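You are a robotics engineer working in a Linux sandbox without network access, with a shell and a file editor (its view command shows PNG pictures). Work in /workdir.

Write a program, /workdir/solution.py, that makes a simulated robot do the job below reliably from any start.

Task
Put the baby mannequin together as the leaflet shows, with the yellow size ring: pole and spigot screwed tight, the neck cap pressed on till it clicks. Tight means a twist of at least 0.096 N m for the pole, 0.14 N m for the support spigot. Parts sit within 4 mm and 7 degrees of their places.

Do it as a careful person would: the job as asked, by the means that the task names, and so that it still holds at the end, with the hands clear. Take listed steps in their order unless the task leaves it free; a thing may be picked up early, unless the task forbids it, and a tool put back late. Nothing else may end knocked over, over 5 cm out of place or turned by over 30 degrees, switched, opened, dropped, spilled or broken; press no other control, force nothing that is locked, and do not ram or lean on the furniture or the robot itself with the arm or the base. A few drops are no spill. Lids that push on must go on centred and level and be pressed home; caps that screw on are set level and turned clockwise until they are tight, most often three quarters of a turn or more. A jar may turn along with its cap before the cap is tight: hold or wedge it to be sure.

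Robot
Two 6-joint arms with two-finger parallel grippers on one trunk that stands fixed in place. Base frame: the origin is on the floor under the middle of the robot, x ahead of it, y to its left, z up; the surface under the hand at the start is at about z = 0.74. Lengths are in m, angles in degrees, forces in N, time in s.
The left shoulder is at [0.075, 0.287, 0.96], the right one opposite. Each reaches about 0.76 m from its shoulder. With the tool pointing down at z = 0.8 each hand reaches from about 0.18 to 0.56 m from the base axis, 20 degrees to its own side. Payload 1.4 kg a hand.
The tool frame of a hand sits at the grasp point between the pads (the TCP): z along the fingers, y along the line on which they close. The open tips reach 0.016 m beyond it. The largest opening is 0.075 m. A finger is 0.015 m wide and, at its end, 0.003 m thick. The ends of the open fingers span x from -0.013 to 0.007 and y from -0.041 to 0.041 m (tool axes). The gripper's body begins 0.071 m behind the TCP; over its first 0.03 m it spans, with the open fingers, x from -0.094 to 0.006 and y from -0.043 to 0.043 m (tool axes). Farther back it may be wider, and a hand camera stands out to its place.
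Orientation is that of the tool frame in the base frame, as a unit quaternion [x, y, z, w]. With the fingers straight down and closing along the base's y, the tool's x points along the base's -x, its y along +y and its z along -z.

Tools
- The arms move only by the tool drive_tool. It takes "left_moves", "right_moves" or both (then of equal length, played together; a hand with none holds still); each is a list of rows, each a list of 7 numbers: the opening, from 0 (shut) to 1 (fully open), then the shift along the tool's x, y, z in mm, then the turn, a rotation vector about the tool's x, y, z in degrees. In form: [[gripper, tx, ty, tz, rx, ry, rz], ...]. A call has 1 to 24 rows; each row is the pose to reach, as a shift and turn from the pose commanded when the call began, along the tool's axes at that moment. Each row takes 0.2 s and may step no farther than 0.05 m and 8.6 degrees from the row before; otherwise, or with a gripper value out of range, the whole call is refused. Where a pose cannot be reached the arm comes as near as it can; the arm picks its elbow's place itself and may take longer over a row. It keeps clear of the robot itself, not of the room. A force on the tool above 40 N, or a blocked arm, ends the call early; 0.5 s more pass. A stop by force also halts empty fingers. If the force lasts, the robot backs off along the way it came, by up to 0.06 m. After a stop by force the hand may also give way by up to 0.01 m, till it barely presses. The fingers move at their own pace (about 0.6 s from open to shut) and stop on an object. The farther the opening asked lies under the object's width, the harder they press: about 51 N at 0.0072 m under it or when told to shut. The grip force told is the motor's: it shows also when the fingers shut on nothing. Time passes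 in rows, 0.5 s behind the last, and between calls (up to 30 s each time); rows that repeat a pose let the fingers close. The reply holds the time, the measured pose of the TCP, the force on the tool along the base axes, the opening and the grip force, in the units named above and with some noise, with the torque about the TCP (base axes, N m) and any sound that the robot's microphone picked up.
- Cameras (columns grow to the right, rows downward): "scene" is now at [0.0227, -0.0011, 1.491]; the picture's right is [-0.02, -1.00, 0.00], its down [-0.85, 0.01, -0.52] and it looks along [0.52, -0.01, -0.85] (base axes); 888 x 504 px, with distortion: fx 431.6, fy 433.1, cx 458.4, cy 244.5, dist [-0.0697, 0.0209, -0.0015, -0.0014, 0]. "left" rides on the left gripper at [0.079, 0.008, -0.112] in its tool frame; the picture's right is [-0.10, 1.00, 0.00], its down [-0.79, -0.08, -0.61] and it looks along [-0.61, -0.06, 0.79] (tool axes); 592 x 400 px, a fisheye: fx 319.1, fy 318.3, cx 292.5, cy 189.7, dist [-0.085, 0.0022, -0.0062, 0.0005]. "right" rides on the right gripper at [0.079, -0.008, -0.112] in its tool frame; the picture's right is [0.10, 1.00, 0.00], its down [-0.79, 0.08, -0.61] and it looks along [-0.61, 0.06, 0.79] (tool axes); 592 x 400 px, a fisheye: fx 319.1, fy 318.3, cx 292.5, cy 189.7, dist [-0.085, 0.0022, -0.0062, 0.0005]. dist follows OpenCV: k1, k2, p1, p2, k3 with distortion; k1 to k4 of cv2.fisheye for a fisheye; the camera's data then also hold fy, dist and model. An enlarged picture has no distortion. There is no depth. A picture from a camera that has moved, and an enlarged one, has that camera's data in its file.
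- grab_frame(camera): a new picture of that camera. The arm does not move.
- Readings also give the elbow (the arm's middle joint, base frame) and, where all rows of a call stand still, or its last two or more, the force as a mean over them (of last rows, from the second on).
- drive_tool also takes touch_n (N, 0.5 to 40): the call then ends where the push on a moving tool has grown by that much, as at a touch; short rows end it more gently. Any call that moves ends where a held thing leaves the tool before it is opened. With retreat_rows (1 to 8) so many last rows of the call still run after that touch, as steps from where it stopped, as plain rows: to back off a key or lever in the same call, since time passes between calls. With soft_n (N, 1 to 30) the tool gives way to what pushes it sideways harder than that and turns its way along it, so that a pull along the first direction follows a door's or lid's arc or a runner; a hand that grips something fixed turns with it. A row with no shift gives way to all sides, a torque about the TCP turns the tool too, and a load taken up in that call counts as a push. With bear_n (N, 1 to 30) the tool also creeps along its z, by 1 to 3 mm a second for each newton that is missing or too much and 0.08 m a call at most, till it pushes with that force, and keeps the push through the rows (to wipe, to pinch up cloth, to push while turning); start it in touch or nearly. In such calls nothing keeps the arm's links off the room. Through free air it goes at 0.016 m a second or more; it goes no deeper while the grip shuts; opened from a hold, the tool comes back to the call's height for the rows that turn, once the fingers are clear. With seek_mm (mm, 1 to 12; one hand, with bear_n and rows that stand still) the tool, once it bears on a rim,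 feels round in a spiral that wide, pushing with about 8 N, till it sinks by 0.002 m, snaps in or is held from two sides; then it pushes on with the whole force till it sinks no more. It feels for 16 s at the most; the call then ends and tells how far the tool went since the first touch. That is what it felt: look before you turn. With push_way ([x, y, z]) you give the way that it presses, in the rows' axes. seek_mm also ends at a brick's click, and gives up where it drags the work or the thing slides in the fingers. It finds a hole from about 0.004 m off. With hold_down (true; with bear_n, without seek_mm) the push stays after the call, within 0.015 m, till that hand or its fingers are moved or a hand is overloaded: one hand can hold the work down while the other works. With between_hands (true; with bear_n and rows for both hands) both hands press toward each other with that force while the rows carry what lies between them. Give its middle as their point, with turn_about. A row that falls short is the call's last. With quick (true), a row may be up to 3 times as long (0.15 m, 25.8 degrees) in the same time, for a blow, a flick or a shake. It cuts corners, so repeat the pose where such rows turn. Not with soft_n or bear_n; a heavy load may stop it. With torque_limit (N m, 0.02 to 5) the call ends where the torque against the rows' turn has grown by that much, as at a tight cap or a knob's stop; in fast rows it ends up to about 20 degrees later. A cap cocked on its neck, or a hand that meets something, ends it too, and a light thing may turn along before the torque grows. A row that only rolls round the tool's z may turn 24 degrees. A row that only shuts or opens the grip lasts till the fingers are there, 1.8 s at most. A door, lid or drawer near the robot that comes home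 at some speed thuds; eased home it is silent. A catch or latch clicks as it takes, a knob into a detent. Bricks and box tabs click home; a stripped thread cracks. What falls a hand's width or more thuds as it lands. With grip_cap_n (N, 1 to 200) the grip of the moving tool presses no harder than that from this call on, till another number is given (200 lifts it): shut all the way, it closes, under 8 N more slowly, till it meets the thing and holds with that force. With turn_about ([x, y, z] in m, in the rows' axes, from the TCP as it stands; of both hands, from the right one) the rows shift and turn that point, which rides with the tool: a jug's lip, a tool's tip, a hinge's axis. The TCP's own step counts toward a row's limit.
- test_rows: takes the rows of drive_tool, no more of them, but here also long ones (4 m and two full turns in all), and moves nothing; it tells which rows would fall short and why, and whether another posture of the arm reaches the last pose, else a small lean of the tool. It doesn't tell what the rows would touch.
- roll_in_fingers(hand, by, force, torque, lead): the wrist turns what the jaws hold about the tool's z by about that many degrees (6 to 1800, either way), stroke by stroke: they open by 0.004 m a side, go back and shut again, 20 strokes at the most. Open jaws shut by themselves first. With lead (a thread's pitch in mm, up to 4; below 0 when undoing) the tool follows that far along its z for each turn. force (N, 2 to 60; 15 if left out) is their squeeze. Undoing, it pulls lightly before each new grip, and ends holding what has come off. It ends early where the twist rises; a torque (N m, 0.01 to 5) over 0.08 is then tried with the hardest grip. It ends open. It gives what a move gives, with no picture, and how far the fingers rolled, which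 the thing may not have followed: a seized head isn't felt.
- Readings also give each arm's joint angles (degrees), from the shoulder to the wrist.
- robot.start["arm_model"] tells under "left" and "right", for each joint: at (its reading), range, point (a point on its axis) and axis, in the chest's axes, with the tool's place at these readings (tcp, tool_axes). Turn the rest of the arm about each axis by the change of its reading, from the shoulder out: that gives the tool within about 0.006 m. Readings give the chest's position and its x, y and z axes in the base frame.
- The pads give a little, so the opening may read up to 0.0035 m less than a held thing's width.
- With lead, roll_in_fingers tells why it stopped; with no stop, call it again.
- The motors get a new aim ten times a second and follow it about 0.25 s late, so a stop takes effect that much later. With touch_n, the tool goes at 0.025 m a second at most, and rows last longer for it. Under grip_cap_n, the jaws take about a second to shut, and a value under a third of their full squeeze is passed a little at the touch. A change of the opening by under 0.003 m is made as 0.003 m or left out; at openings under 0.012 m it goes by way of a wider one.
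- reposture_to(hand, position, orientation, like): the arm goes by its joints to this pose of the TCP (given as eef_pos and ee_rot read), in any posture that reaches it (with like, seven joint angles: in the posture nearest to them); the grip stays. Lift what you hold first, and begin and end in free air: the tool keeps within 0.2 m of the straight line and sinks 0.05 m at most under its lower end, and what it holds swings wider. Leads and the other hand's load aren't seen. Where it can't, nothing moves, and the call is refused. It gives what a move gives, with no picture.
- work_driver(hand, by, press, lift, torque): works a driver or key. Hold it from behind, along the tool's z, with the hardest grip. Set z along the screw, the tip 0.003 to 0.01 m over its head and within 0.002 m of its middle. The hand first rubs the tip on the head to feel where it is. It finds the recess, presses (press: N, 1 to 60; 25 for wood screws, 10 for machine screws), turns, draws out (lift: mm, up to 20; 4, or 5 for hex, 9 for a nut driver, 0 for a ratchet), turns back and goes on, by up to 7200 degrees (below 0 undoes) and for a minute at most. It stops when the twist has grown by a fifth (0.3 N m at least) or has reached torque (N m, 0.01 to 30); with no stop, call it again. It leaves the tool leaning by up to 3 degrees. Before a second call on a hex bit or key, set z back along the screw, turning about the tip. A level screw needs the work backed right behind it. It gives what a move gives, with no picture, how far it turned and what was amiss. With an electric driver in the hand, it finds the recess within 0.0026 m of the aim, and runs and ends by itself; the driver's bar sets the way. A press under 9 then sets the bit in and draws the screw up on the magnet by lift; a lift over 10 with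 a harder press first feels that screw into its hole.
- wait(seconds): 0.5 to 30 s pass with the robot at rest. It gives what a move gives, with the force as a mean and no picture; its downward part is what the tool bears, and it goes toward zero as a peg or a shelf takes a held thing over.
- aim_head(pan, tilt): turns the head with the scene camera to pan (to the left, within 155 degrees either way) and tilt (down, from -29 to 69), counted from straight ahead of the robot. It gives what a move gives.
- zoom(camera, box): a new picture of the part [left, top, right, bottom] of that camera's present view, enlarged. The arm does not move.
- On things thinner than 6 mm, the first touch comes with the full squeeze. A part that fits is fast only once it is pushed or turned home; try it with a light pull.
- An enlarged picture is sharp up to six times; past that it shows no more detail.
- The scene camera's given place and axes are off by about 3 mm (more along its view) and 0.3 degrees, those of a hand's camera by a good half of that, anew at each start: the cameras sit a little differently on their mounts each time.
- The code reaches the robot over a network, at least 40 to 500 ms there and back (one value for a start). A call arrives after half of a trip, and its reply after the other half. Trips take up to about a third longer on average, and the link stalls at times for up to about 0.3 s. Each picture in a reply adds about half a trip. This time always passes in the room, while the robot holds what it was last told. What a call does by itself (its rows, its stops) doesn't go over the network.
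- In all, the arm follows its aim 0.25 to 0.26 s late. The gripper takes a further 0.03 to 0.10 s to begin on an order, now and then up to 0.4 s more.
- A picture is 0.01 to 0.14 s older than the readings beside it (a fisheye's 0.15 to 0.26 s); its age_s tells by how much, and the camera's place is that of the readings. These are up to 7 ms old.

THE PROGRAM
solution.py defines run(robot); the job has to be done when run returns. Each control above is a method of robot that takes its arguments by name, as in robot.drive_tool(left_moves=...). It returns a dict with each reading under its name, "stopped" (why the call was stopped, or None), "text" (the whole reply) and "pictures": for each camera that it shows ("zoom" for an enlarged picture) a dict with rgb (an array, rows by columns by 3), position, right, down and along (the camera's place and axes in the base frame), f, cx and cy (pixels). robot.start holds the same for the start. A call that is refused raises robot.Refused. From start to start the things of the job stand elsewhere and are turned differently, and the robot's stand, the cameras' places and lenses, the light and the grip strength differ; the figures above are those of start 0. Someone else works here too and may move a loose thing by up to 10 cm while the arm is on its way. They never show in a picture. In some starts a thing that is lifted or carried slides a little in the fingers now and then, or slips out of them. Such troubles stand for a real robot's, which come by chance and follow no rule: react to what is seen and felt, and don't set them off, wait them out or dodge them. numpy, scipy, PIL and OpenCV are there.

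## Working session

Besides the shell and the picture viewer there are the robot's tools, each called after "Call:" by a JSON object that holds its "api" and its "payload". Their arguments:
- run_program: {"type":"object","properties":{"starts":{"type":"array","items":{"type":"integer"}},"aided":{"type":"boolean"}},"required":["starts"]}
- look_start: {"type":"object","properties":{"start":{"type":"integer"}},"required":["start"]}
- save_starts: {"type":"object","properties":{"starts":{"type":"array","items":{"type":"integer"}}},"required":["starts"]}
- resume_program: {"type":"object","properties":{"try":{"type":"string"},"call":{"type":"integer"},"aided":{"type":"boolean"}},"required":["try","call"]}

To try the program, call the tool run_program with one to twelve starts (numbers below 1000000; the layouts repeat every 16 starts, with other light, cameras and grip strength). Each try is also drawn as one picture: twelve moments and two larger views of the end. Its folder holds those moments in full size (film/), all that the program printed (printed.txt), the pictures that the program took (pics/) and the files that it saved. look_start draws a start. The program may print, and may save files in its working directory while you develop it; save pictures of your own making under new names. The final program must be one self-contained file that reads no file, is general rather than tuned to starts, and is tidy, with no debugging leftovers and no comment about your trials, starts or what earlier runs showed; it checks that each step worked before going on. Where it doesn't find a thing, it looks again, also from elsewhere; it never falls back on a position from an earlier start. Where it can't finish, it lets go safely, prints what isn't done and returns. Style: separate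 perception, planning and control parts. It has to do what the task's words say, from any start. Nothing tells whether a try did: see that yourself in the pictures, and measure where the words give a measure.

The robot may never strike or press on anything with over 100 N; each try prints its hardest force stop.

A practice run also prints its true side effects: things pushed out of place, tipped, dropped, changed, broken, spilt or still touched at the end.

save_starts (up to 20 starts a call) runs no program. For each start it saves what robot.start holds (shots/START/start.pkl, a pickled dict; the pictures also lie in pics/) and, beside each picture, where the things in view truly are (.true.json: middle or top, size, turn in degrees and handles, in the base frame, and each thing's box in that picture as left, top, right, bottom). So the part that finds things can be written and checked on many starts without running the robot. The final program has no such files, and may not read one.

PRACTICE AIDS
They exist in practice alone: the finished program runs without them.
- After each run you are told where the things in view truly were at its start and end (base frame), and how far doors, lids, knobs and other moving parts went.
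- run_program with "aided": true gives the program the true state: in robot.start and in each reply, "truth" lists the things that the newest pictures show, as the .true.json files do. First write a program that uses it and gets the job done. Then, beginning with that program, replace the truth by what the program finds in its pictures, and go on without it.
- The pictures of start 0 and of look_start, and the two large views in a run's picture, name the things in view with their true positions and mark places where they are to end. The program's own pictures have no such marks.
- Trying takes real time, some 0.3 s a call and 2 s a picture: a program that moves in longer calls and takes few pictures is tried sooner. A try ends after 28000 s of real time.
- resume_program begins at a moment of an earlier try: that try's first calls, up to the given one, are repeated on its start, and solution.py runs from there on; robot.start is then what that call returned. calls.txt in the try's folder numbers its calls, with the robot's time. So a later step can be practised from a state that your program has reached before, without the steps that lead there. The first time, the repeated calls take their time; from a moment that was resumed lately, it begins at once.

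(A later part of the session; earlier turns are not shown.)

```bash
cd /workdir && cat src/00_head.py src/10_shapes.py src/15_parts.py
```

```text
"""Puts the baby mannequin together as its leaflet shows."""
import itertools

import cv2
import numpy as np
from scipy.sparse.csgraph import dijkstra
from scipy.spatial import cKDTree
from scipy.spatial.transform import Rotation

TABLE_Z = 0.74
MM = 0.001
DEG = np.pi / 180
EX, EY, UP = np.eye(3)
HANDS = ("left", "right")


class Trouble(Exception):
    """A step did not work out."""


# ======================================================================================
# Geometry
# ======================================================================================

def norm(v, axis=-1):
    return np.linalg.norm(v, axis=axis)


def unit(v):
    v = np.asarray(v, float)
    return v / np.maximum(norm(v), 1e-12)[..., None]


def rot(vector):
    return cv2.Rodrigues(np.asarray(vector, float))[0]


def rotvec(R):
    return Rotation.from_matrix(R).as_rotvec()


def pose(R=None, p=(0, 0, 0)):
    T = np.eye(4)
    if R is not None:
        T[:3, :3] = R
    T[:3, 3] = p
    return T


def shift(v):
    return pose(None, v)


def turn(vector, about=(0, 0, 0)):
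    R = rot(vector)
    return pose(R, about - R @ about)


def inv(T):
    return pose(T[:3, :3].T, -T[:3, :3].T @ T[:3, 3])


def apply(T, points):
    return np.asarray(points) @ T[:3, :3].T + T[:3, 3]


def twist(T):
    return np.r_[T[:3, 3], rotvec(T[:3, :3])]


def untwist(v):
    return pose(rot(v[3:]), v[:3])


def angle(a, b):
    return np.arctan2(norm(np.cross(a, b)), np.dot(a, b))


def swing(a, b):
    """The rotation vector of the shortest turn from direction a to direction b."""
    return unit(np.cross(a, b)) * angle(a, b)


def blend(A, B, t):
    R = A[:3, :3] @ rot(t * rotvec(A[:3, :3].T @ B[:3, :3]))
    return pose(R, (1 - t) * A[:3, 3] + t * B[:3, 3])


def heading(azimuth):
    return np.array([np.cos(azimuth), np.sin(azimuth), 0.0])


def wrap(a, period=2 * np.pi):
    return (a + period / 2) % period - period / 2


def yaw_of(T):
    return np.arctan2(T[1, 0], T[0, 0])


# ======================================================================================
# Shapes of the things (all measures in mm)
# ======================================================================================

TABLE, CREAM, WOOD, YELLOW, BLUE, BOARD, BLACK, STEEL, OTHER = range(9)


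def loft(material, sections, sides=32, power=2.0, at=np.eye(4)):
    """A solid through sections (radius, z) or (half length, half width, z), from below."""
    t = np.arange(sides) * 2 * np.pi / sides
    x, y = (np.sign(c) * np.abs(c) ** (2 / power) for c in (np.cos(t), np.sin(t)))
    rings = [np.c_[s[0] * x, s[-2] * y, np.full(sides, s[-1])] for s in sections]
    return material, apply(at, np.array(rings) * MM)


def rod(material, sections, **more):
    """A loft that is closed at both ends."""
    return loft(material, [(0, sections[0][-1]), *sections, (0, sections[-1][-1])], **more)


def block(material, sections, x=0.0, y=0.0, at=np.eye(4)):
    """A solid through rectangular sections (half length, half width, z) round (x, y)."""
    sections = [(0, 0, sections[0][2]), *sections, (0, 0, sections[-1][2])]
    corners = ((1, 1), (-1, 1), (-1, -1), (1, -1))
    rings = [[(x + i * a, y + j * b, z) for i, j in corners] for a, b, z in sections]
    return material, apply(at, np.array(rings) * MM)


def box(material, xs, ys, zs, at=np.eye(4)):
    a, b = (xs[1] - xs[0]) / 2, (ys[1] - ys[0]) / 2
    return block(material, [(a, b, z) for z in zs], np.mean(xs), np.mean(ys), at)


class Shape:
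    """A mesh of four-sided faces that knows its outline from any viewpoint."""

    def __init__(self, *solids):
        quads, materials, owners, edges, pairs = [], [], [], [], []
        for number, (material, rings) in enumerate(solids):
            low, high = rings[:-1], rings[1:]
            faces = np.stack([low, np.roll(low, -1, 1), np.roll(high, -1, 1), high], 2)
            faces = faces.reshape(-1, 4, 3)
            sides = {}
            for i, face in enumerate(np.round(faces * 1e6).astype(int).tolist(), len(owners)):
                for k in range(4):
                    a, b = tuple(face[k - 1]), tuple(face[k])
                    if a != b:
                        sides.setdefault((min(a, b), max(a, b)), []).append(i)
            edges += [ends for ends, both in sides.items() if len(both) == 2]
            pairs += [both for both in sides.values() if len(both) == 2]
            quads.append(faces)
            materials += [material] * len(faces)
            owners += [number] * len(faces)
        self.solids = [rings.reshape(-1, 3) for _, rings in solids]
        self.quads = q = np.concatenate(quads)
        self.material, self.owner = np.array(materials), np.array(owners)
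        self.edges, self.pairs = np.array(edges) * 1e-6, np.array(pairs)
        areas = np.cross(q[:, 2] - q[:, 0], q[:, 3] - q[:, 1]) / 2
        self.normals, self.areas, self.middles = unit(areas), norm(areas), q.mean(1)
        bend = (self.normals[self.pairs[:, 0]] * self.normals[self.pairs[:, 1]]).sum(1)
        self.sharp = bend < np.where(self.material[self.pairs[:, 0]] == CREAM, 0.45, 0.65)
        self.corners = np.unique(q.reshape(-1, 3).round(6), axis=0)
        self.centre = (self.corners.min(0) + self.corners.max(0)) / 2
        self.radius = norm(self.corners - self.centre).max()

    def cast(self, eye, rays):
        """Distance along each unit ray to the first face, and that face (-1: none)."""
        depth, face = np.full(len(rays), np.inf), np.full(len(rays), -1)
        along = rays @ (self.centre - eye)
        near = np.flatnonzero(norm(self.centre - eye) ** 2 - np.maximum(along, 0) ** 2
                              < self.radius ** 2)
        if len(near):
            height = ((self.middles - eye) * self.normals).sum(1)
            front = np.flatnonzero(height < 0)
            q = self.quads[front] - eye
            walls = np.cross(q, np.roll(q, -1, 1)).astype(np.float32)
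            d = rays[near].astype(np.float32)
            inside = d @ walls[:, 0].T <= 1e-10
            for k in (1, 2, 3):
                inside &= d @ walls[:, k].T <= 1e-10
            i, j = np.nonzero(inside)
            i, j = near[i], front[j]
            t = height[j] / np.minimum((rays[i] * self.normals[j]).sum(1), -1e-9)
            order = np.argsort(-t)
            depth[i[order]], face[i[order]] = t[order], j[order]
        return depth, face

    def outline(self, eye, step):
        """Points on the silhouette and the creases, their directions, and which are creases."""
        front = ((eye - self.middles) * self.normals).sum(1) > 0
        a, b = front[self.pairs].T
        chosen = np.flatnonzero((a != b) | (self.sharp & a))
        start, run = self.edges[chosen, 0], np.diff(self.edges[chosen], axis=1)[:, 0]
        lengths = norm(np.cross(run, unit(start - eye)))
        ends = np.cumsum(lengths)
        marks = np.arange(step / 2, ends[-1], step) if len(ends) else np.zeros(0)
        i = np.searchsorted(ends, marks)
        points = start[i] + run[i] * (1 - (ends[i] - marks) / lengths[i])[:, None]
        return points, unit(run[i]), (a & b)[chosen[i]]

    def surface(self, count):
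        """Points spread over the faces, and the face of each."""
        ends = np.cumsum(self.areas)
        faces = np.searchsorted(ends, (np.arange(count) + 0.5) * ends[-1] / count)
        s, t = ((np.arange(count)[:, None] * [0.7549, 0.5698]) % 1).T[:, :, None]
        q = self.quads[faces]
        t = np.where(norm(q[:, 0] - q[:, 1])[:, None] < 1e-9, np.sqrt(t), t)
        t = np.where(norm(q[:, 2] - q[:, 3])[:, None] < 1e-9, 1 - np.sqrt(t), t)
        low, high = q[:, 0] + s * (q[:, 1] - q[:, 0]), q[:, 3] + s * (q[:, 2] - q[:, 3])
        return low + t * (high - low), faces


def ring(material, sections, sides=32):
    return loft(material, sections + sections[:1], sides)


def torso(sections):
    return rod(CREAM, sections, sides=48, power=2.4)


def tenon(z):
    return block(WOOD, [(25, 14, z), (25, 14, z + 19.7), (22.1, 11.1, z + 24)])


def slots(x, top):
    """The two upright T-slots on opposite sides, their back faces at a distance x."""
    walls = []
    for at in (np.eye(4), turn(UP * np.pi)):
        walls += [box(STEEL, (x - 3, x), (-14, 14), (top - 35, top), at),
                  box(STEEL, (x, x + 7.9), (-14, 14), (top - 35, top - 31), at)]
        for side in (1, -1):
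            walls += [box(STEEL, (x, x + 7.9), sorted((side * 8.5, side * 14)), (top - 31, top), at),
                      box(STEEL, (x + 5, x + 7.9), sorted((side * 4.5, side * 8.5)), (top - 31, top), at)]
    return walls


# The sections of a mannequin arm: offset from the tab's face, half length, half width, height.
LIMB = np.array([(59.8, 15.5, 16.9, -106.5), (55.2, 18.9, 19.8, -89), (41.9, 22.3, 23.2, -39.4),
                 (31.4, 24.2, 25.2, -1), (29.1, 22.5, 23.9, 17.5), (25.1, 17.2, 20.1, 30.2),
                 (18.6, 9, 11.7, 38.7)])


def limb():
    material, rings = rod(CREAM, LIMB[:, 1:].tolist(), sides=24)
    rings[:, :, 0] += np.r_[LIMB[0, 0], LIMB[:, 0], LIMB[-1, 0]][:, None] * MM
    return material, rings


def stud(z, top):
    return rod(STEEL, [(3.4, z), (3.4, top - 2), (2.2, top)], sides=16)


SHAPES = {
    "foot": Shape(rod(BLACK, [(85, 0), (85, 8.5), (83.8, 10)], sides=64),
                  rod(STEEL, [(11.8, 10), (11.8, 22)]), stud(22, 33)),
    "cover": Shape(ring(STEEL, [(12.5, 0), (27, 0), (27, 9), (20, 9), (20, 12), (12.5, 12)], 40)),
    "pole": Shape(loft(STEEL, [(0, 14), (4.2, 14), (4.2, 0), (8.9, 0), (8.9, 55), (0, 55)]), stud(55, 66)),
    "yellow": Shape(ring(YELLOW, [(9.4, 0), (17, 0), (17, 18), (9.4, 18)])),
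    "blue": Shape(ring(BLUE, [(9.4, 0), (17, 0), (17, 18), (9.4, 18)])),
    "spigot": Shape(loft(BLACK, [(0, 12), (4.2, 12), (4.2, 0), (13.4, 0), (13.4, 20), (0, 20)]),
                    rod(STEEL, [(10, 20), (10, 49.8), (6.6, 54)])),
    "hip": Shape(torso([(77.7, 55.3, 62), (78.3, 58.1, 79.5), (75.3, 59.3, 110.3)]), tenon(110.3),
                 *[rod(CREAM, [(28.9, 32.8, 0), (31.4, 44.3, 62)], at=shift(EX * side * 47 * MM))
                   for side in (1, -1)]),
    "waist": Shape(torso([(75.1, 59, 0), (74.7, 60.1, 25), (73.4, 59.2, 50), (72.3, 57.3, 70.3)]),
                   tenon(70.3)),
    "chest": Shape(torso([(72.2, 57.2, 0), (73.3, 55.4, 29), (74.4, 50.3, 60), (74.1, 43.2, 82.4),
                          (69.4, 38.2, 95.4), (38.9, 28.1, 115.3)]),
                   rod(WOOD, [(14.9, 115.3), (14.9, 132.8), (12.1, 137)]), *slots(75.3, 85)),
    "arm": Shape(limb(), box(STEEL, (0, 3), (-7.4, 7.4), (0, 27))),
    "neck": Shape(rod(CREAM, [(27.1, 0), (26.8, 34)], sides=40),
                  rod(STEEL, [(5.9, 34), (5.9, 41.6), (4.5, 43)], sides=20)),
    "cap": Shape(rod(WOOD, [(27.5, 0), (27.5, 9.7)], sides=40),
                 rod(WOOD, [(10, 9.7), (10, 15), (11.5, 18), (12.2, 21), (11.5, 24.2), (10.3, 27)], sides=24)),
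    "board": Shape(box(BOARD, (-70, 70), (-30, 30), (0, 11.2)),
                   *[rod(BOARD, [(3.8, 11.2), (3.8, 23), (2.8, 24)], sides=16, at=shift(EX * side * 38 * MM))
                     for side in (1, -1)]),
    "holder": Shape(box(BLACK, (-60, 60), (-45, 45), (0, 6.3)),
                    box(BLACK, (-11.4, 11.4), (-13.2, 13.2), (6.3, 148.6)), *slots(16, 155)),
}

MASSES = {"foot": 0.8, "cover": 0.05, "pole": 0.05, "yellow": 0.01, "spigot": 0.05, "hip": 0.2, "waist": 0.15,
          "chest": 0.2, "arm": 0.05, "neck": 0.02, "cap": 0.02}

# The sections of a finger in the tool frame: z, from x, to x, thickness.
FINGER = np.array([(-54, -60, 12, 18.5), (-40, -42.3, 10.7, 14.4), (-20, -31, 8.7, 8), (0, -18.4, 6.5, 4.8),
                   (13, -7.6, 6.2, 3.2), (16, -4.4, 6.1, 2.3)])


def finger(side):
    """One finger with its gripping face at y = 0."""
    rings = [[(high, t, z), (low, t, z), (low, 0, z), (high, 0, z)] for z, low, high, t in FINGER]
    rings = np.array([[np.mean(rings[0], 0)] * 4, *rings, [np.mean(rings[-1], 0)] * 4]) * MM
    return Shape((BLACK, rings if side > 0 else (rings * [1, -1, 1])[:, ::-1]))
```

```bash
cd /workdir && cat src/20_fit.py src/40_kin.py src/45_hand.py
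```

```text
# ======================================================================================
# Perception: fitting shapes to the edges in pictures
# ======================================================================================

# Usual colour of each material as (warmth = log R/B, log brightness), the table's being zero.
TONES = np.array([(0, 0), (0.7, 0.25), (1.5, -0.1), (2.0, 0.3), (-0.6, -0.5), (1.15, 0.2),
                  (0.4, -0.8), (0.3, 0.0), (0.4, -0.3)])


class Frame:
    """A pose, given in a parent frame, that fits may correct."""

    def __init__(self, T, parent=None):
        self.T, self.parent = np.array(T, float), parent

    def chain(self):
        return [self] + (self.parent.chain() if self.parent else [])

    def world(self):
        return self.parent.world() @ self.T if self.parent else self.T.copy()

    def join(self, parent):
        """Stays where it is, but moves with this parent from now on."""
        self.T, self.parent = inv(parent.world()) @ self.world() if parent else self.world(), parent


class Body(Frame):
    def __init__(self, name, shape, T, parent=None):
        super().__init__(T, parent)
        self.name, self.shape = name, shape
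        self.spread = np.diag(np.repeat([2 * MM, 2 * DEG], 3) ** 2)

    def middle(self):
        return apply(self.world(), self.shape.centre)


class View(Frame):
    """One picture with its lens; the frame is the camera's (x right, y down, z ahead)."""

    def __init__(self, picture, T=None, parent=None):
        super().__init__(self.told(picture) if T is None else T, parent)
        self.f = np.array([picture["f"], picture.get("fy", picture["f"])])
        self.c = np.array([picture["cx"], picture["cy"]])
        self.model, self.dist = picture.get("model"), picture.get("dist")
        self.size = np.array(picture["rgb"].shape[1::-1])
        logs = np.log(picture["rgb"].astype(np.float32) + 10)
        r, g, b = cv2.split(cv2.GaussianBlur(logs, (0, 0), 0.6))
        self.tones = cv2.merge([r - b, (r + g + b) / 3, g - (r + b) / 2])
        self.screens = []

    @staticmethod
    def told(picture):
        axes = np.c_[picture["right"], picture["down"], picture["along"]]
        return pose(Rotation.from_matrix(axes).as_matrix(), picture["position"])

    def eye(self):
        return self.world()[:3, 3]

    def _distort(self, x, y, z):
        k = self.dist
        if self.model == "fisheye":
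            r = np.maximum(np.hypot(x, y), 1e-9)
            t = np.minimum(np.arctan2(r, z), 1.35)
            s = t * (1 + t * t * (k[0] + t * t * (k[1] + t * t * (k[2] + t * t * k[3])))) / r
            return np.stack([x * s, y * s], -1)
        z = np.maximum(z, 1e-4)
        a, b = x / z, y / z
        if self.model == "radial":
            r2 = np.minimum(a * a + b * b, 4)
            g = 1 + k[0] * r2 + k[1] * r2 * r2
            a, b = (a * g + 2 * k[2] * a * b + k[3] * (r2 + 2 * a * a),
                    b * g + k[2] * (r2 + 2 * b * b) + 2 * k[3] * a * b)
        return np.stack([a, b], -1)

    def project(self, points):
        local = apply(inv(self.world()), points)
        return self._distort(*np.moveaxis(local, -1, 0)) * self.f + self.c

    def rays(self, pixels):
        goal = (np.asarray(pixels, float) - self.c) / self.f

        def direction(p):
            if self.model != "fisheye":
                return unit(np.concatenate([p, np.ones_like(p[..., :1])], -1))
            t = norm(p)[..., None]
            return np.concatenate([unit(p) * np.sin(t), np.cos(t)], -1)

        guess = goal.copy()
        for _ in range(8 if self.model else 0):
            guess += goal - self._distort(*np.moveaxis(direction(guess), -1, 0))
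        return direction(guess) @ self.world()[:3, :3].T

    def on_level(self, pixels, z):
        rays, eye = self.rays(pixels), self.eye()
        return eye + rays * ((z - eye[2]) / np.minimum(rays[..., 2], -1e-3))[..., None]

    def shows(self, pixels, margin=0):
        inside = ((pixels >= margin) & (pixels <= self.size - 1 - margin)).all(-1)
        return inside & (norm(pixels - self.c) < 290) if self.model == "fisheye" else inside

    def sample(self, pixels):
        return cv2.remap(self.tones, pixels.astype(np.float32), None, cv2.INTER_LINEAR,
                         borderMode=cv2.BORDER_REPLICATE)


def first_hit(eye, rays, bodies):
    """Depth, material and the body's number (-1: none) for rays from one eye."""
    depth = np.full(len(rays), np.inf)
    material = np.where(rays[:, 2] < -0.1, TABLE, OTHER)
    owner = np.full(len(rays), -1)
    for number, body in enumerate(bodies):
        back = inv(body.world())
        t, face = body.shape.cast(apply(back, eye), rays @ back[:3, :3].T)
        nearer = t < depth
        depth[nearer], owner[nearer] = t[nearer], number
        material[nearer] = body.shape.material[face[nearer]]
    return depth, material, owner


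class Edges:
    """A body's outline in one view, and how much each spot across it looks like that edge."""

    def __init__(self, view, body, scenery, reach, count):
        self.view, self.body = view, body
        T, eye = body.world(), view.eye()
        self.scale = view.f[0] / max(norm(body.middle() - eye), 0.05)
        step = max(4 / self.scale, 9 * body.shape.radius / count)
        local, run, crease = body.shape.outline(apply(inv(T), eye), step)
        points = apply(T, local)
        pixels = view.project(points)
        along = unit(view.project(points + run @ T[:3, :3].T * 1e-4) - pixels)
        across = along[:, ::-1] * [1, -1]
        keep = view.shows(pixels, 3)
        local, points, pixels, along, across, crease = (
            a[keep] for a in (local, points, pixels, along, across, crease))
        self.count = 0
        if not len(local):
            return
        rays = view.rays(np.r_[pixels - 1.5 * across, pixels + 1.5 * across])
        bodies = [body] + [b for b in scenery + view.screens if b is not body]
        depth, material, owner = (a.reshape(2, -1) for a in first_hit(eye, rays, bodies))
        own_depth = norm(points - eye)
        slack = 0.6 * MM + 4 / self.scale
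        keep = (depth.max(0) > own_depth - slack) & (owner == 0).any(0)
        keep &= ~((owner > 0) & (depth < own_depth - slack - 2 * MM)).any(0)
        self.local, self.pixels, self.across = local[keep], pixels[keep], across[keep]
        self.material, self.crease = material[:, keep], crease[keep]
        self.count = len(self.local)
        if self.count:
            self._measure(along[keep], float(np.clip(reach * self.scale, 3, 90)))

    def _measure(self, along, reach):
        self.pitch = max(0.5, reach / 24)
        n, w = int(np.ceil(reach / self.pitch)), 3
        marks = np.arange(-n - w, n + w + 1) * self.pitch
        line = self.pixels[:, None] + self.across[:, None] * marks[:, None]
        spread = max(1.0, self.pitch)
        profile = sum(self.view.sample(line + along[:, None] * k * spread) for k in (-2, -1, 0, 1, 2))
        length = 2 * n + 1
        jump = sum(weight * (profile[:, w + k:w + k + length] - profile[:, w - k:w - k + length])
                   for k, weight in ((1, 0.45), (2, 0.35), (3, 0.2))) / 5
        before, after = self.material
        expected = TONES[after] - TONES[before]
        vague = np.isin(self.material, (STEEL, OTHER)).any(0)
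        warm = np.where(vague, np.abs(expected[:, 0]) > 0.8, np.abs(expected[:, 0]) > 0.25)
        light = ~vague & (np.abs(expected[:, 1]) > 0.6)
        size = np.hypot(jump[..., 0], jump[..., 1])
        agreement = (jump[..., :2] * unit(np.sign(expected) * np.c_[warm, 0.7 * light])[:, None]).sum(2)
        strength = np.where((warm | light)[:, None], np.minimum(size, 2 * agreement), size).clip(0)
        full = np.where(warm | light, 0.22, 0.1)[:, None]
        left, mid, right = strength[:, :-2], strength[:, 1:-1], strength[:, 2:]
        peak = (mid >= left) & (mid > right) & self.view.shows(line[:, w + 1:-w - 1], 2)
        between = 0.5 * (left - right) / np.minimum(left - 2 * mid + right, -1e-6)
        score = np.where(peak, mid ** 3 / (mid ** 3 + full ** 3) * (1 + 0.5 * np.minimum(mid, 1)), 0)
        best = np.argsort(-score, axis=1)[:, :5]
        self.score = np.take_along_axis(score, best, 1)
        self.offset = np.take_along_axis(marks[w + 1:-w - 1] + between.clip(-1, 1) * self.pitch, best, 1)
        self.trust = np.where((self.material == STEEL).any(0) & ~warm, 0.5, 1.0)

    def pull(self, sigma):
        """World points, their gradients, and how far and how surely the edges pull them."""
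        points = apply(self.body.world(), self.local)
        pixels = self.view.project(points + np.r_[np.zeros((1, 3)), np.eye(3) * 1e-5][:, None])
        place = ((pixels - self.pixels) * self.across).sum(2)
        gap = self.offset - place[0][:, None]
        likely = self.score * np.exp(-0.5 * (gap / sigma) ** 2)
        total = likely.sum(1) + 1e-12
        self.found = total / (total + 0.15)
        self.gap = (likely * gap).sum(1) / total
        return points, (place[1:] - place[0]).T / 1e-5, self.gap, self.found * self.trust


class Prior:
    """Lets a fit move a frame: spreads along and about its own axes, or a full covariance."""

    def __init__(self, frame, spread, T=None):
        spread = np.asarray(spread, float)
        self.frame, self.T = frame, frame.T.copy() if T is None else T
        self.information = np.diag(spread ** -2.0) if spread.ndim == 1 else np.linalg.inv(spread)

    def miss(self):
        return twist(inv(self.T) @ self.frame.T)


class Fit:
    """Moves the frames that have priors till the bodies' outlines lie on the views' edges."""

    def __init__(self, views, bodies, priors, scenery=(), reach=8 * MM, count=150, finest=0.8):
        self.priors = priors
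        scenery = list(bodies) + [b for b in scenery if b not in bodies]
        while True:
            self.edges = [Edges(v, b, scenery, reach, count) for v in views for b in bodies]
            self.edges = [e for e in self.edges if e.count]
            for share in (0.5, 0.5, 0.35, 0.35, 0.25, 0.25, 0.18):
                self._step(share * reach, finest)
            if reach * 0.18 * max([e.scale for e in self.edges] + [0]) < finest:
                break
            reach *= 0.36

    def _step(self, width, finest):
        n = 6 * len(self.priors)
        H, g = np.zeros((n, n)), np.zeros(n)
        for e in self.edges:
            sigma = max(width * e.scale, finest)
            points, gradient, gap, weight = e.pull(sigma)
            J = np.zeros((len(points), n))
            for i, prior in enumerate(self.priors):
                sign = (prior.frame in e.body.chain()) - (prior.frame in e.view.chain())
                if sign:
                    W = prior.frame.world()
                    local = gradient @ W[:3, :3]
                    J[:, 6 * i:6 * i + 6] = sign * np.c_[local, np.cross(apply(inv(W), points), local)]
            weight = weight / (sigma ** 2 + (0.25 * MM * e.scale) ** 2)
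            H += (J.T * weight) @ J
            g += J.T @ (weight * gap)
        self.evidence = H.copy()
        for i, prior in enumerate(self.priors):
            span = slice(6 * i, 6 * i + 6)
            H[span, span] += prior.information
            g[span] -= prior.information @ prior.miss()
        self.covariance = np.linalg.inv(H)
        for prior, move in zip(self.priors, (self.covariance @ g).reshape(-1, 6)):
            prior.frame.T = prior.frame.T @ untwist(move)

    def spread_of(self, frame):
        i = 6 * [prior.frame for prior in self.priors].index(frame)
        return self.covariance[i:i + 6, i:i + 6]

    def support(self, body=None, view=None):
        """The share of the visible outline that was found, and how many points that is."""
        chosen = [e for e in self.edges if body in (None, e.body) and view in (None, e.view)]
        found = sum((e.found * e.trust).sum() for e in chosen)
        return found / max(sum(e.trust.sum() for e in chosen), 1), found


# ======================================================================================
# Planning: the arm's linkage
# ======================================================================================

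def rotations(axis, angles):
    """Rotation matrices about one axis, for an array of angles."""
    K = np.cross(np.eye(3), axis)
    angles = np.asarray(angles)[..., None, None]
    return np.eye(3) + np.sin(angles) * K + (1 - np.cos(angles)) * (K @ K)


def poses(R, p):
    T = np.zeros(np.broadcast_shapes(R.shape[:-2], np.shape(p)[:-1]) + (4, 4))
    T[..., :3, :3], T[..., :3, 3], T[..., 3, 3] = R, p, 1
    return T


def leaning(azimuth, tilt):
    """The tool's axes when it points down, tipped by tilt toward azimuth, its camera behind."""
    return rotations(UP, azimuth) @ rotations(EY, -np.asarray(tilt)) @ np.diag([-1.0, 1, -1])


class Linkage:
    """The six joints of one arm, about its shoulder. Works on single postures and on arrays."""
    POINTS = np.array([(0, 0, 0), (20, 0, 0), (20, 0, 264), (-40, 0, 509), (-40, 0, 583), (-40, 0, 583)]) * MM
    TCP = np.array([44, 0, 166.3]) * MM

    def __init__(self, side, ranges):
        self.side = side
        self.low, self.high = np.radians(np.delete(np.array(ranges), 2, 0)).T
        self.axes = np.array([-side * UP, EY, EY, EY, -side * EX, EY])
        self.rest = np.array([[1.0, 0, 0], [0, 0, -side], [0, side, 0]])
        self.tool = pose(self.rest, self.POINTS[5] + self.rest @ self.TCP)

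    def frames(self, q):
        """How each of the six links has moved from its place at all angles zero."""
        q, T, links = np.asarray(q), np.eye(4), []
        for i, (point, axis) in enumerate(zip(self.POINTS, self.axes)):
            R = rotations(axis, q[..., i])
            T = T @ poses(R, point - R @ point)
            links.append(T)
        return links

    def forward(self, q):
        return self.frames(q)[5] @ self.tool

    def jacobian(self, q):
        links = self.frames(q)
        tcp = (links[5] @ self.tool)[:3, 3]
        axes = np.array([T[:3, :3] @ axis for T, axis in zip(links, self.axes)])
        points = np.array([apply(T, point) for T, point in zip(links, self.POINTS)])
        return np.r_[np.cross(axes, tcp - points).T, axes.T]

    def inverse(self, T):
        """The posture with the elbow up; not a number where the pose is out of reach."""
        R = T[..., :3, :3]
        wrist = T[..., :3, 3] - R @ self.TCP
        azimuth = np.arctan2(wrist[..., 1], wrist[..., 0])
        M = rotations(UP, -azimuth) @ R @ self.rest.T
        s = -self.side
        pitch = np.arctan2(M[..., 0, 1] * s, M[..., 2, 1] * s) % (2 * np.pi)
        roll = np.arctan2(M[..., 1, 0] * s, -M[..., 1, 2] * s)
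        (_, shoulder, elbow, knuckle, centre, _) = self.POINTS
        upper, fore, last = norm(elbow - shoulder), norm(knuckle - elbow), norm(centre - knuckle)
        x = np.hypot(wrist[..., 0], wrist[..., 1]) - shoulder[0] - last * np.sin(pitch)
        z = wrist[..., 2] - last * np.cos(pitch)
        c = (x * x + z * z - upper ** 2 - fore ** 2) / (2 * upper * fore)
        bend = np.arccos(np.where(np.abs(c) <= 1, c, np.nan))
        lift = np.arctan2(x, z) - np.arctan2(fore * np.sin(bend), upper + fore * c)
        bend = bend + angle(knuckle - elbow, UP)
        return np.stack([s * azimuth, lift, bend, pitch - lift - bend,
                         np.arccos(np.clip(M[..., 1, 1], -1, 1)), roll], -1)

    def margin(self, q):
        """How far a posture is from the joints' ends and from the stretched arm."""
        ends = np.minimum(q - self.low, self.high - q).min(-1)
        return np.nan_to_num(np.minimum(ends, (q[..., 2] - 24 * DEG) / 2), nan=-1.0)

    def weight(self, q):
        """Roughly the torque that gravity puts on each joint."""
        links = self.frames(q)
        masses = [(1, (20, 0, 130), 1.4), (2, (-20, 0, 390), 1.0), (3, (-40, 0, 565), 0.8),
                  (5, (-40, -81 * self.side, 583), 0.6)]
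        torques = np.zeros(6)
        for link, centre, mass in masses:
            centre = apply(links[link], np.array(centre) * MM)
            for j in range(link + 1):
                lever = centre - apply(links[j], self.POINTS[j])
                torques[j] += np.cross(lever, -9.81 * mass * UP) @ links[j][:3, :3] @ self.axes[j]
        return torques

# ======================================================================================
# Perception: where a hand truly is
# ======================================================================================

def balls(*rows):
    return np.array(rows, float).reshape(-1, 4) * MM


def chain_of_balls(a, b, radius, count):
    return balls(*[(*p, radius) for p in np.linspace(a, b, count)])


# Balls (x, y, z, radius) that cover the links, the gripper's body and one finger.
LINK_BALLS = {1: chain_of_balls((20, 0, 100), (20, 0, 264), 48, 4),
              2: chain_of_balls((-40, 0, 290), (-40, 0, 509), 42, 7),
              3: balls((-40, 0, 545, 38), (-40, 0, 583, 38), (-70, 0, 583, 38), (-100, 0, 583, 38))}
PALM_BALLS = np.r_[balls(*[(x, y, -88, 19) for x in (-77, -44, -11) for y in (-27, 0, 27)]),
                   balls((-44, 0, -115, 36), (-44, 0, -145, 36), (79, 0, -112, 24)),
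                   chain_of_balls((0, 0, -130), (55, 0, -125), 14, 4)]
FINGER_BALLS = np.concatenate([chain_of_balls((low + r, r, z), (6.5 - r, r, z), r, count)
                               for z, low, r, count in ((14, -5, 1.8, 3), (9, -9.5, 2, 4), (3, -14, 2.3, 4),
                                                        (-4, -19, 2.7, 4), (-12, -25, 3.4, 4),
                                                        (-22, -32, 4.5, 4), (-33, -40, 6, 4),
                                                        (-46, -56, 8.5, 4), (-62, -94, 12, 5))])
FINGERS = {side: finger(side) for side in (1, -1)}
PALM = Shape(box(BLACK, (-94, 12), (-62, 62), (-100, -55)),
             rod(BLACK, [(38, -200), (38, -100)], sides=12, at=shift(EX * -44 * MM)))
CAMERA = Shape(box(BLACK, (62, 96), (-24, 24), (-130, -94)), box(BLACK, (-10, 62), (-14, 14), (-142, -114)))
LINKS = {1: Shape(rod(OTHER, [(50, 0), (50, 310)], sides=10, at=shift(EX * 20 * MM))),
         2: Shape(rod(OTHER, [(46, 250), (46, 550)], sides=10, at=shift(EX * -40 * MM))),
         3: Shape(box(OTHER, (-130, 0), (-40, 40), (509, 622)))}
OPEN = 0.075


def tool_balls(opening):
    side = FINGER_BALLS + (0, min(opening, OPEN) / 2, 0, 0)
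    return np.r_[PALM_BALLS, side, side * (1, -1, 1, 1)]


class Hand:
    """An arm's readings, and a running estimate of how the true arm differs from them.

    The differences are: an offset of each joint, a shift and turn of the shoulder, the joints'
    give under weight, their backlash, a shift of the tool, and a rest that fades with travel.
    """
    OFFSET, SHOULDER, GIVE, LASH, TOOL, REST = (slice(6 * i, 6 * i + 6) for i in range(6))
    USUAL = np.r_[0, 0.008, -0.005, 0.045, 0, 0, 0.011, 0, -0.003, 0, -0.018, 0,
                  0, 0.001, 0.001, 0.011, 0.011, 0, -0.0023, -0.0015, 0, -0.0013, -0.002, -0.0015,
                  np.zeros(12)]
    SPREAD = np.r_[0.015, 0.018, 0.02, 0.035, 0.035, 0.04, 0.008, 0.005, 0.005, 0.005, 0.008, 0.004,
                   1e-6, 0.001, 0.002, 0.008, 0.008, 1e-6, [0.001] * 6,
                   [0.0007] * 3, [0.003] * 3, [0.001] * 3, [0.003] * 3]

    def __init__(self, name, start):
        self.name, self.side = name, 1 if name == "left" else -1
        self.linkage = Linkage(self.side, start["arm_model"][name]["range"])
        self.shoulder = shift(np.round(start["chest position"], 3) + (0.06, 0.3 * self.side, 0))
        self.errors, self.covariance = self.USUAL.copy(), np.diag(self.SPREAD ** 2)
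        self.q, self.lash, self.load = None, np.zeros(6), None
        self.tool = Frame(np.eye(4))
        self.fingers = [Body("finger", FINGERS[side], np.eye(4), self.tool) for side in (1, -1)]
        self.palm = Body("palm", PALM, np.eye(4), self.tool)
        self.camera = Body("camera", CAMERA, np.eye(4), self.tool)
        self.links = {i: Body("link", shape, np.eye(4)) for i, shape in LINKS.items()}
        self.read(start)
        self.mount = inv(self.told(self.q)) @ View.told(start["pictures"][name])

    def told(self, q):
        """The tool's pose as the motors give it."""
        return self.shoulder @ self.linkage.forward(q)

    def read(self, reply):
        """Takes in a reply, merging its joint angles and its tool pose."""
        q = np.radians(np.delete(reply[self.name + "_joint angles"], 2))
        T, J = self.told(q), self.linkage.jacobian(q)
        R = Rotation.from_quat(reply[self.name + "_ee_rot"]).as_matrix()
        miss = np.r_[reply[self.name + "_eef_pos"] - T[:3, 3], rotvec(R @ T[:3, :3].T)]
        weights = np.repeat([0.12 * MM, 0.06 * DEG], 3) ** -2.0
        q += np.linalg.solve((J.T * weights) @ J + np.eye(6) / (0.06 * DEG) ** 2, J.T @ (weights * miss))
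        if self.q is not None:
            step = q - self.q
            self.lash = np.clip(self.lash + step / (0.15 * DEG), -1, 1)
            fade = np.ones(len(self.errors))
            fade[self.REST] = np.exp(-max(np.abs(step).max() - 0.1 * DEG, 0) / 0.5)
            self.errors *= fade
            self.covariance = self.covariance * np.outer(fade, fade) + np.diag((1 - fade ** 2) * self.SPREAD ** 2)
        self.q, self.width = q, reply[self.name + "_width"]
        self.squeeze = reply[self.name + "_finger_force"]
        self.force = np.array(reply.get(self.name + "_mean force", reply[self.name + "_force"]))
        self._place()

    def _place(self):
        self.tool.T = self.true(self.q)
        for body, side in zip(self.fingers, (1, -1)):
            body.T = shift(EY * side * self.width / 2)
        frames = self.linkage.frames(self.actual())
        for i, body in self.links.items():
            body.T = self.base() @ frames[i]

    def bodies(self):
        return [*self.fingers, self.palm, self.camera, *self.links.values()]

    def base(self):
        return self.shoulder @ untwist(self.errors[self.SHOULDER])

    def bias(self, q):
        """The true joint angles less the read ones."""
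        e = self.errors
        return e[self.OFFSET] + e[self.GIVE] * self.torque(q) + e[self.LASH] * self.lash

    def torque(self, q):
        return self.linkage.weight(q) + self.load_torque(q)

    def load_torque(self, q):
        """What the weight of the thing held puts on the joints."""
        if self.load is None:
            return np.zeros(6)
        lever = self.linkage.forward(q)[:3, :3] @ apply(self.load.T, self.load.shape.centre)
        weight = -9.81 * MASSES[self.load.name] * UP
        return self.linkage.jacobian(q).T @ np.r_[weight, np.cross(lever, weight)]

    def jacobian(self, point):
        """How a point of the tool shifts, and how the tool turns, with each joint."""
        J = np.kron(np.eye(2), self.base()[:3, :3]) @ self.linkage.jacobian(self.actual())
        J[:3] += np.cross(J[3:].T, self.tool.T[:3, :3] @ np.asarray(point, float)).T
        return J

    def true(self, q):
        e = self.errors
        return self.base() @ self.linkage.forward(q + self.bias(q)) @ untwist(e[self.TOOL] + e[self.REST])

    def rough(self, T):
        """The true joint angles for true tool poses."""
        return self.linkage.inverse(inv(self.base()) @ T)

    def solve(self, T):
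        """The readings at which the tool truly has this pose."""
        e = self.errors
        actual = self.rough(T @ inv(untwist(e[self.TOOL] + e[self.REST])))
        if self.margin(actual) < -0.5 * DEG:
            raise Trouble("a pose is out of reach")
        return actual - self.bias(actual - self.bias(actual))

    def margin(self, actual):
        return self.linkage.margin(actual - self.errors[self.OFFSET])

    def _sensitivity(self):
        """How the tool's pose, along its own axes, depends on the differences."""
        actual, base = self.actual(), np.eye(6)
        T = self.linkage.forward(actual)
        J = self.linkage.jacobian(actual)
        base[:3, 3:] = np.cross(np.eye(3), T[:3, 3]).T
        into_tool = np.kron(np.eye(2), T[:3, :3].T)
        return np.c_[into_tool @ np.c_[J, base, J * self.torque(self.q), J * self.lash], np.eye(6), np.eye(6)]

    def prior(self):
        G = self._sensitivity()
        return Prior(self.tool, G @ self.covariance @ G.T + np.diag(np.repeat([0.2 * MM, 0.04 * DEG], 3) ** 2))

    def learn(self, prior, spread):
        """Takes in the pose, and its covariance, that a fit has given the tool."""
        gain = self.covariance @ self._sensitivity().T @ prior.information
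        self.errors = self.errors + gain @ prior.miss()
        self.covariance = self.covariance - gain @ (np.linalg.inv(prior.information) - spread) @ gain.T
        self._place()

    def doubt(self):
        """How far off the estimate of the grasp point may be."""
        G = self._sensitivity()[:3]
        return np.sqrt(np.trace(G @ self.covariance @ G.T))

    def actual(self):
        return self.q + self.bias(self.q)

    def balls(self, actual, on_tool):
        """The centres of the balls that cover the arm at true joint angles, and their radii."""
        frames = self.linkage.frames(actual)
        sets = [(frames[i], b) for i, b in LINK_BALLS.items()] + [(frames[5] @ self.linkage.tool, on_tool)]
        centres = [b[:, :3] @ np.swapaxes(T[..., :3, :3], -1, -2) + T[..., None, :3, 3] for T, b in sets]
        return apply(self.base(), np.concatenate(centres, -2)), np.concatenate([b[:, 3] for _, b in sets])
```

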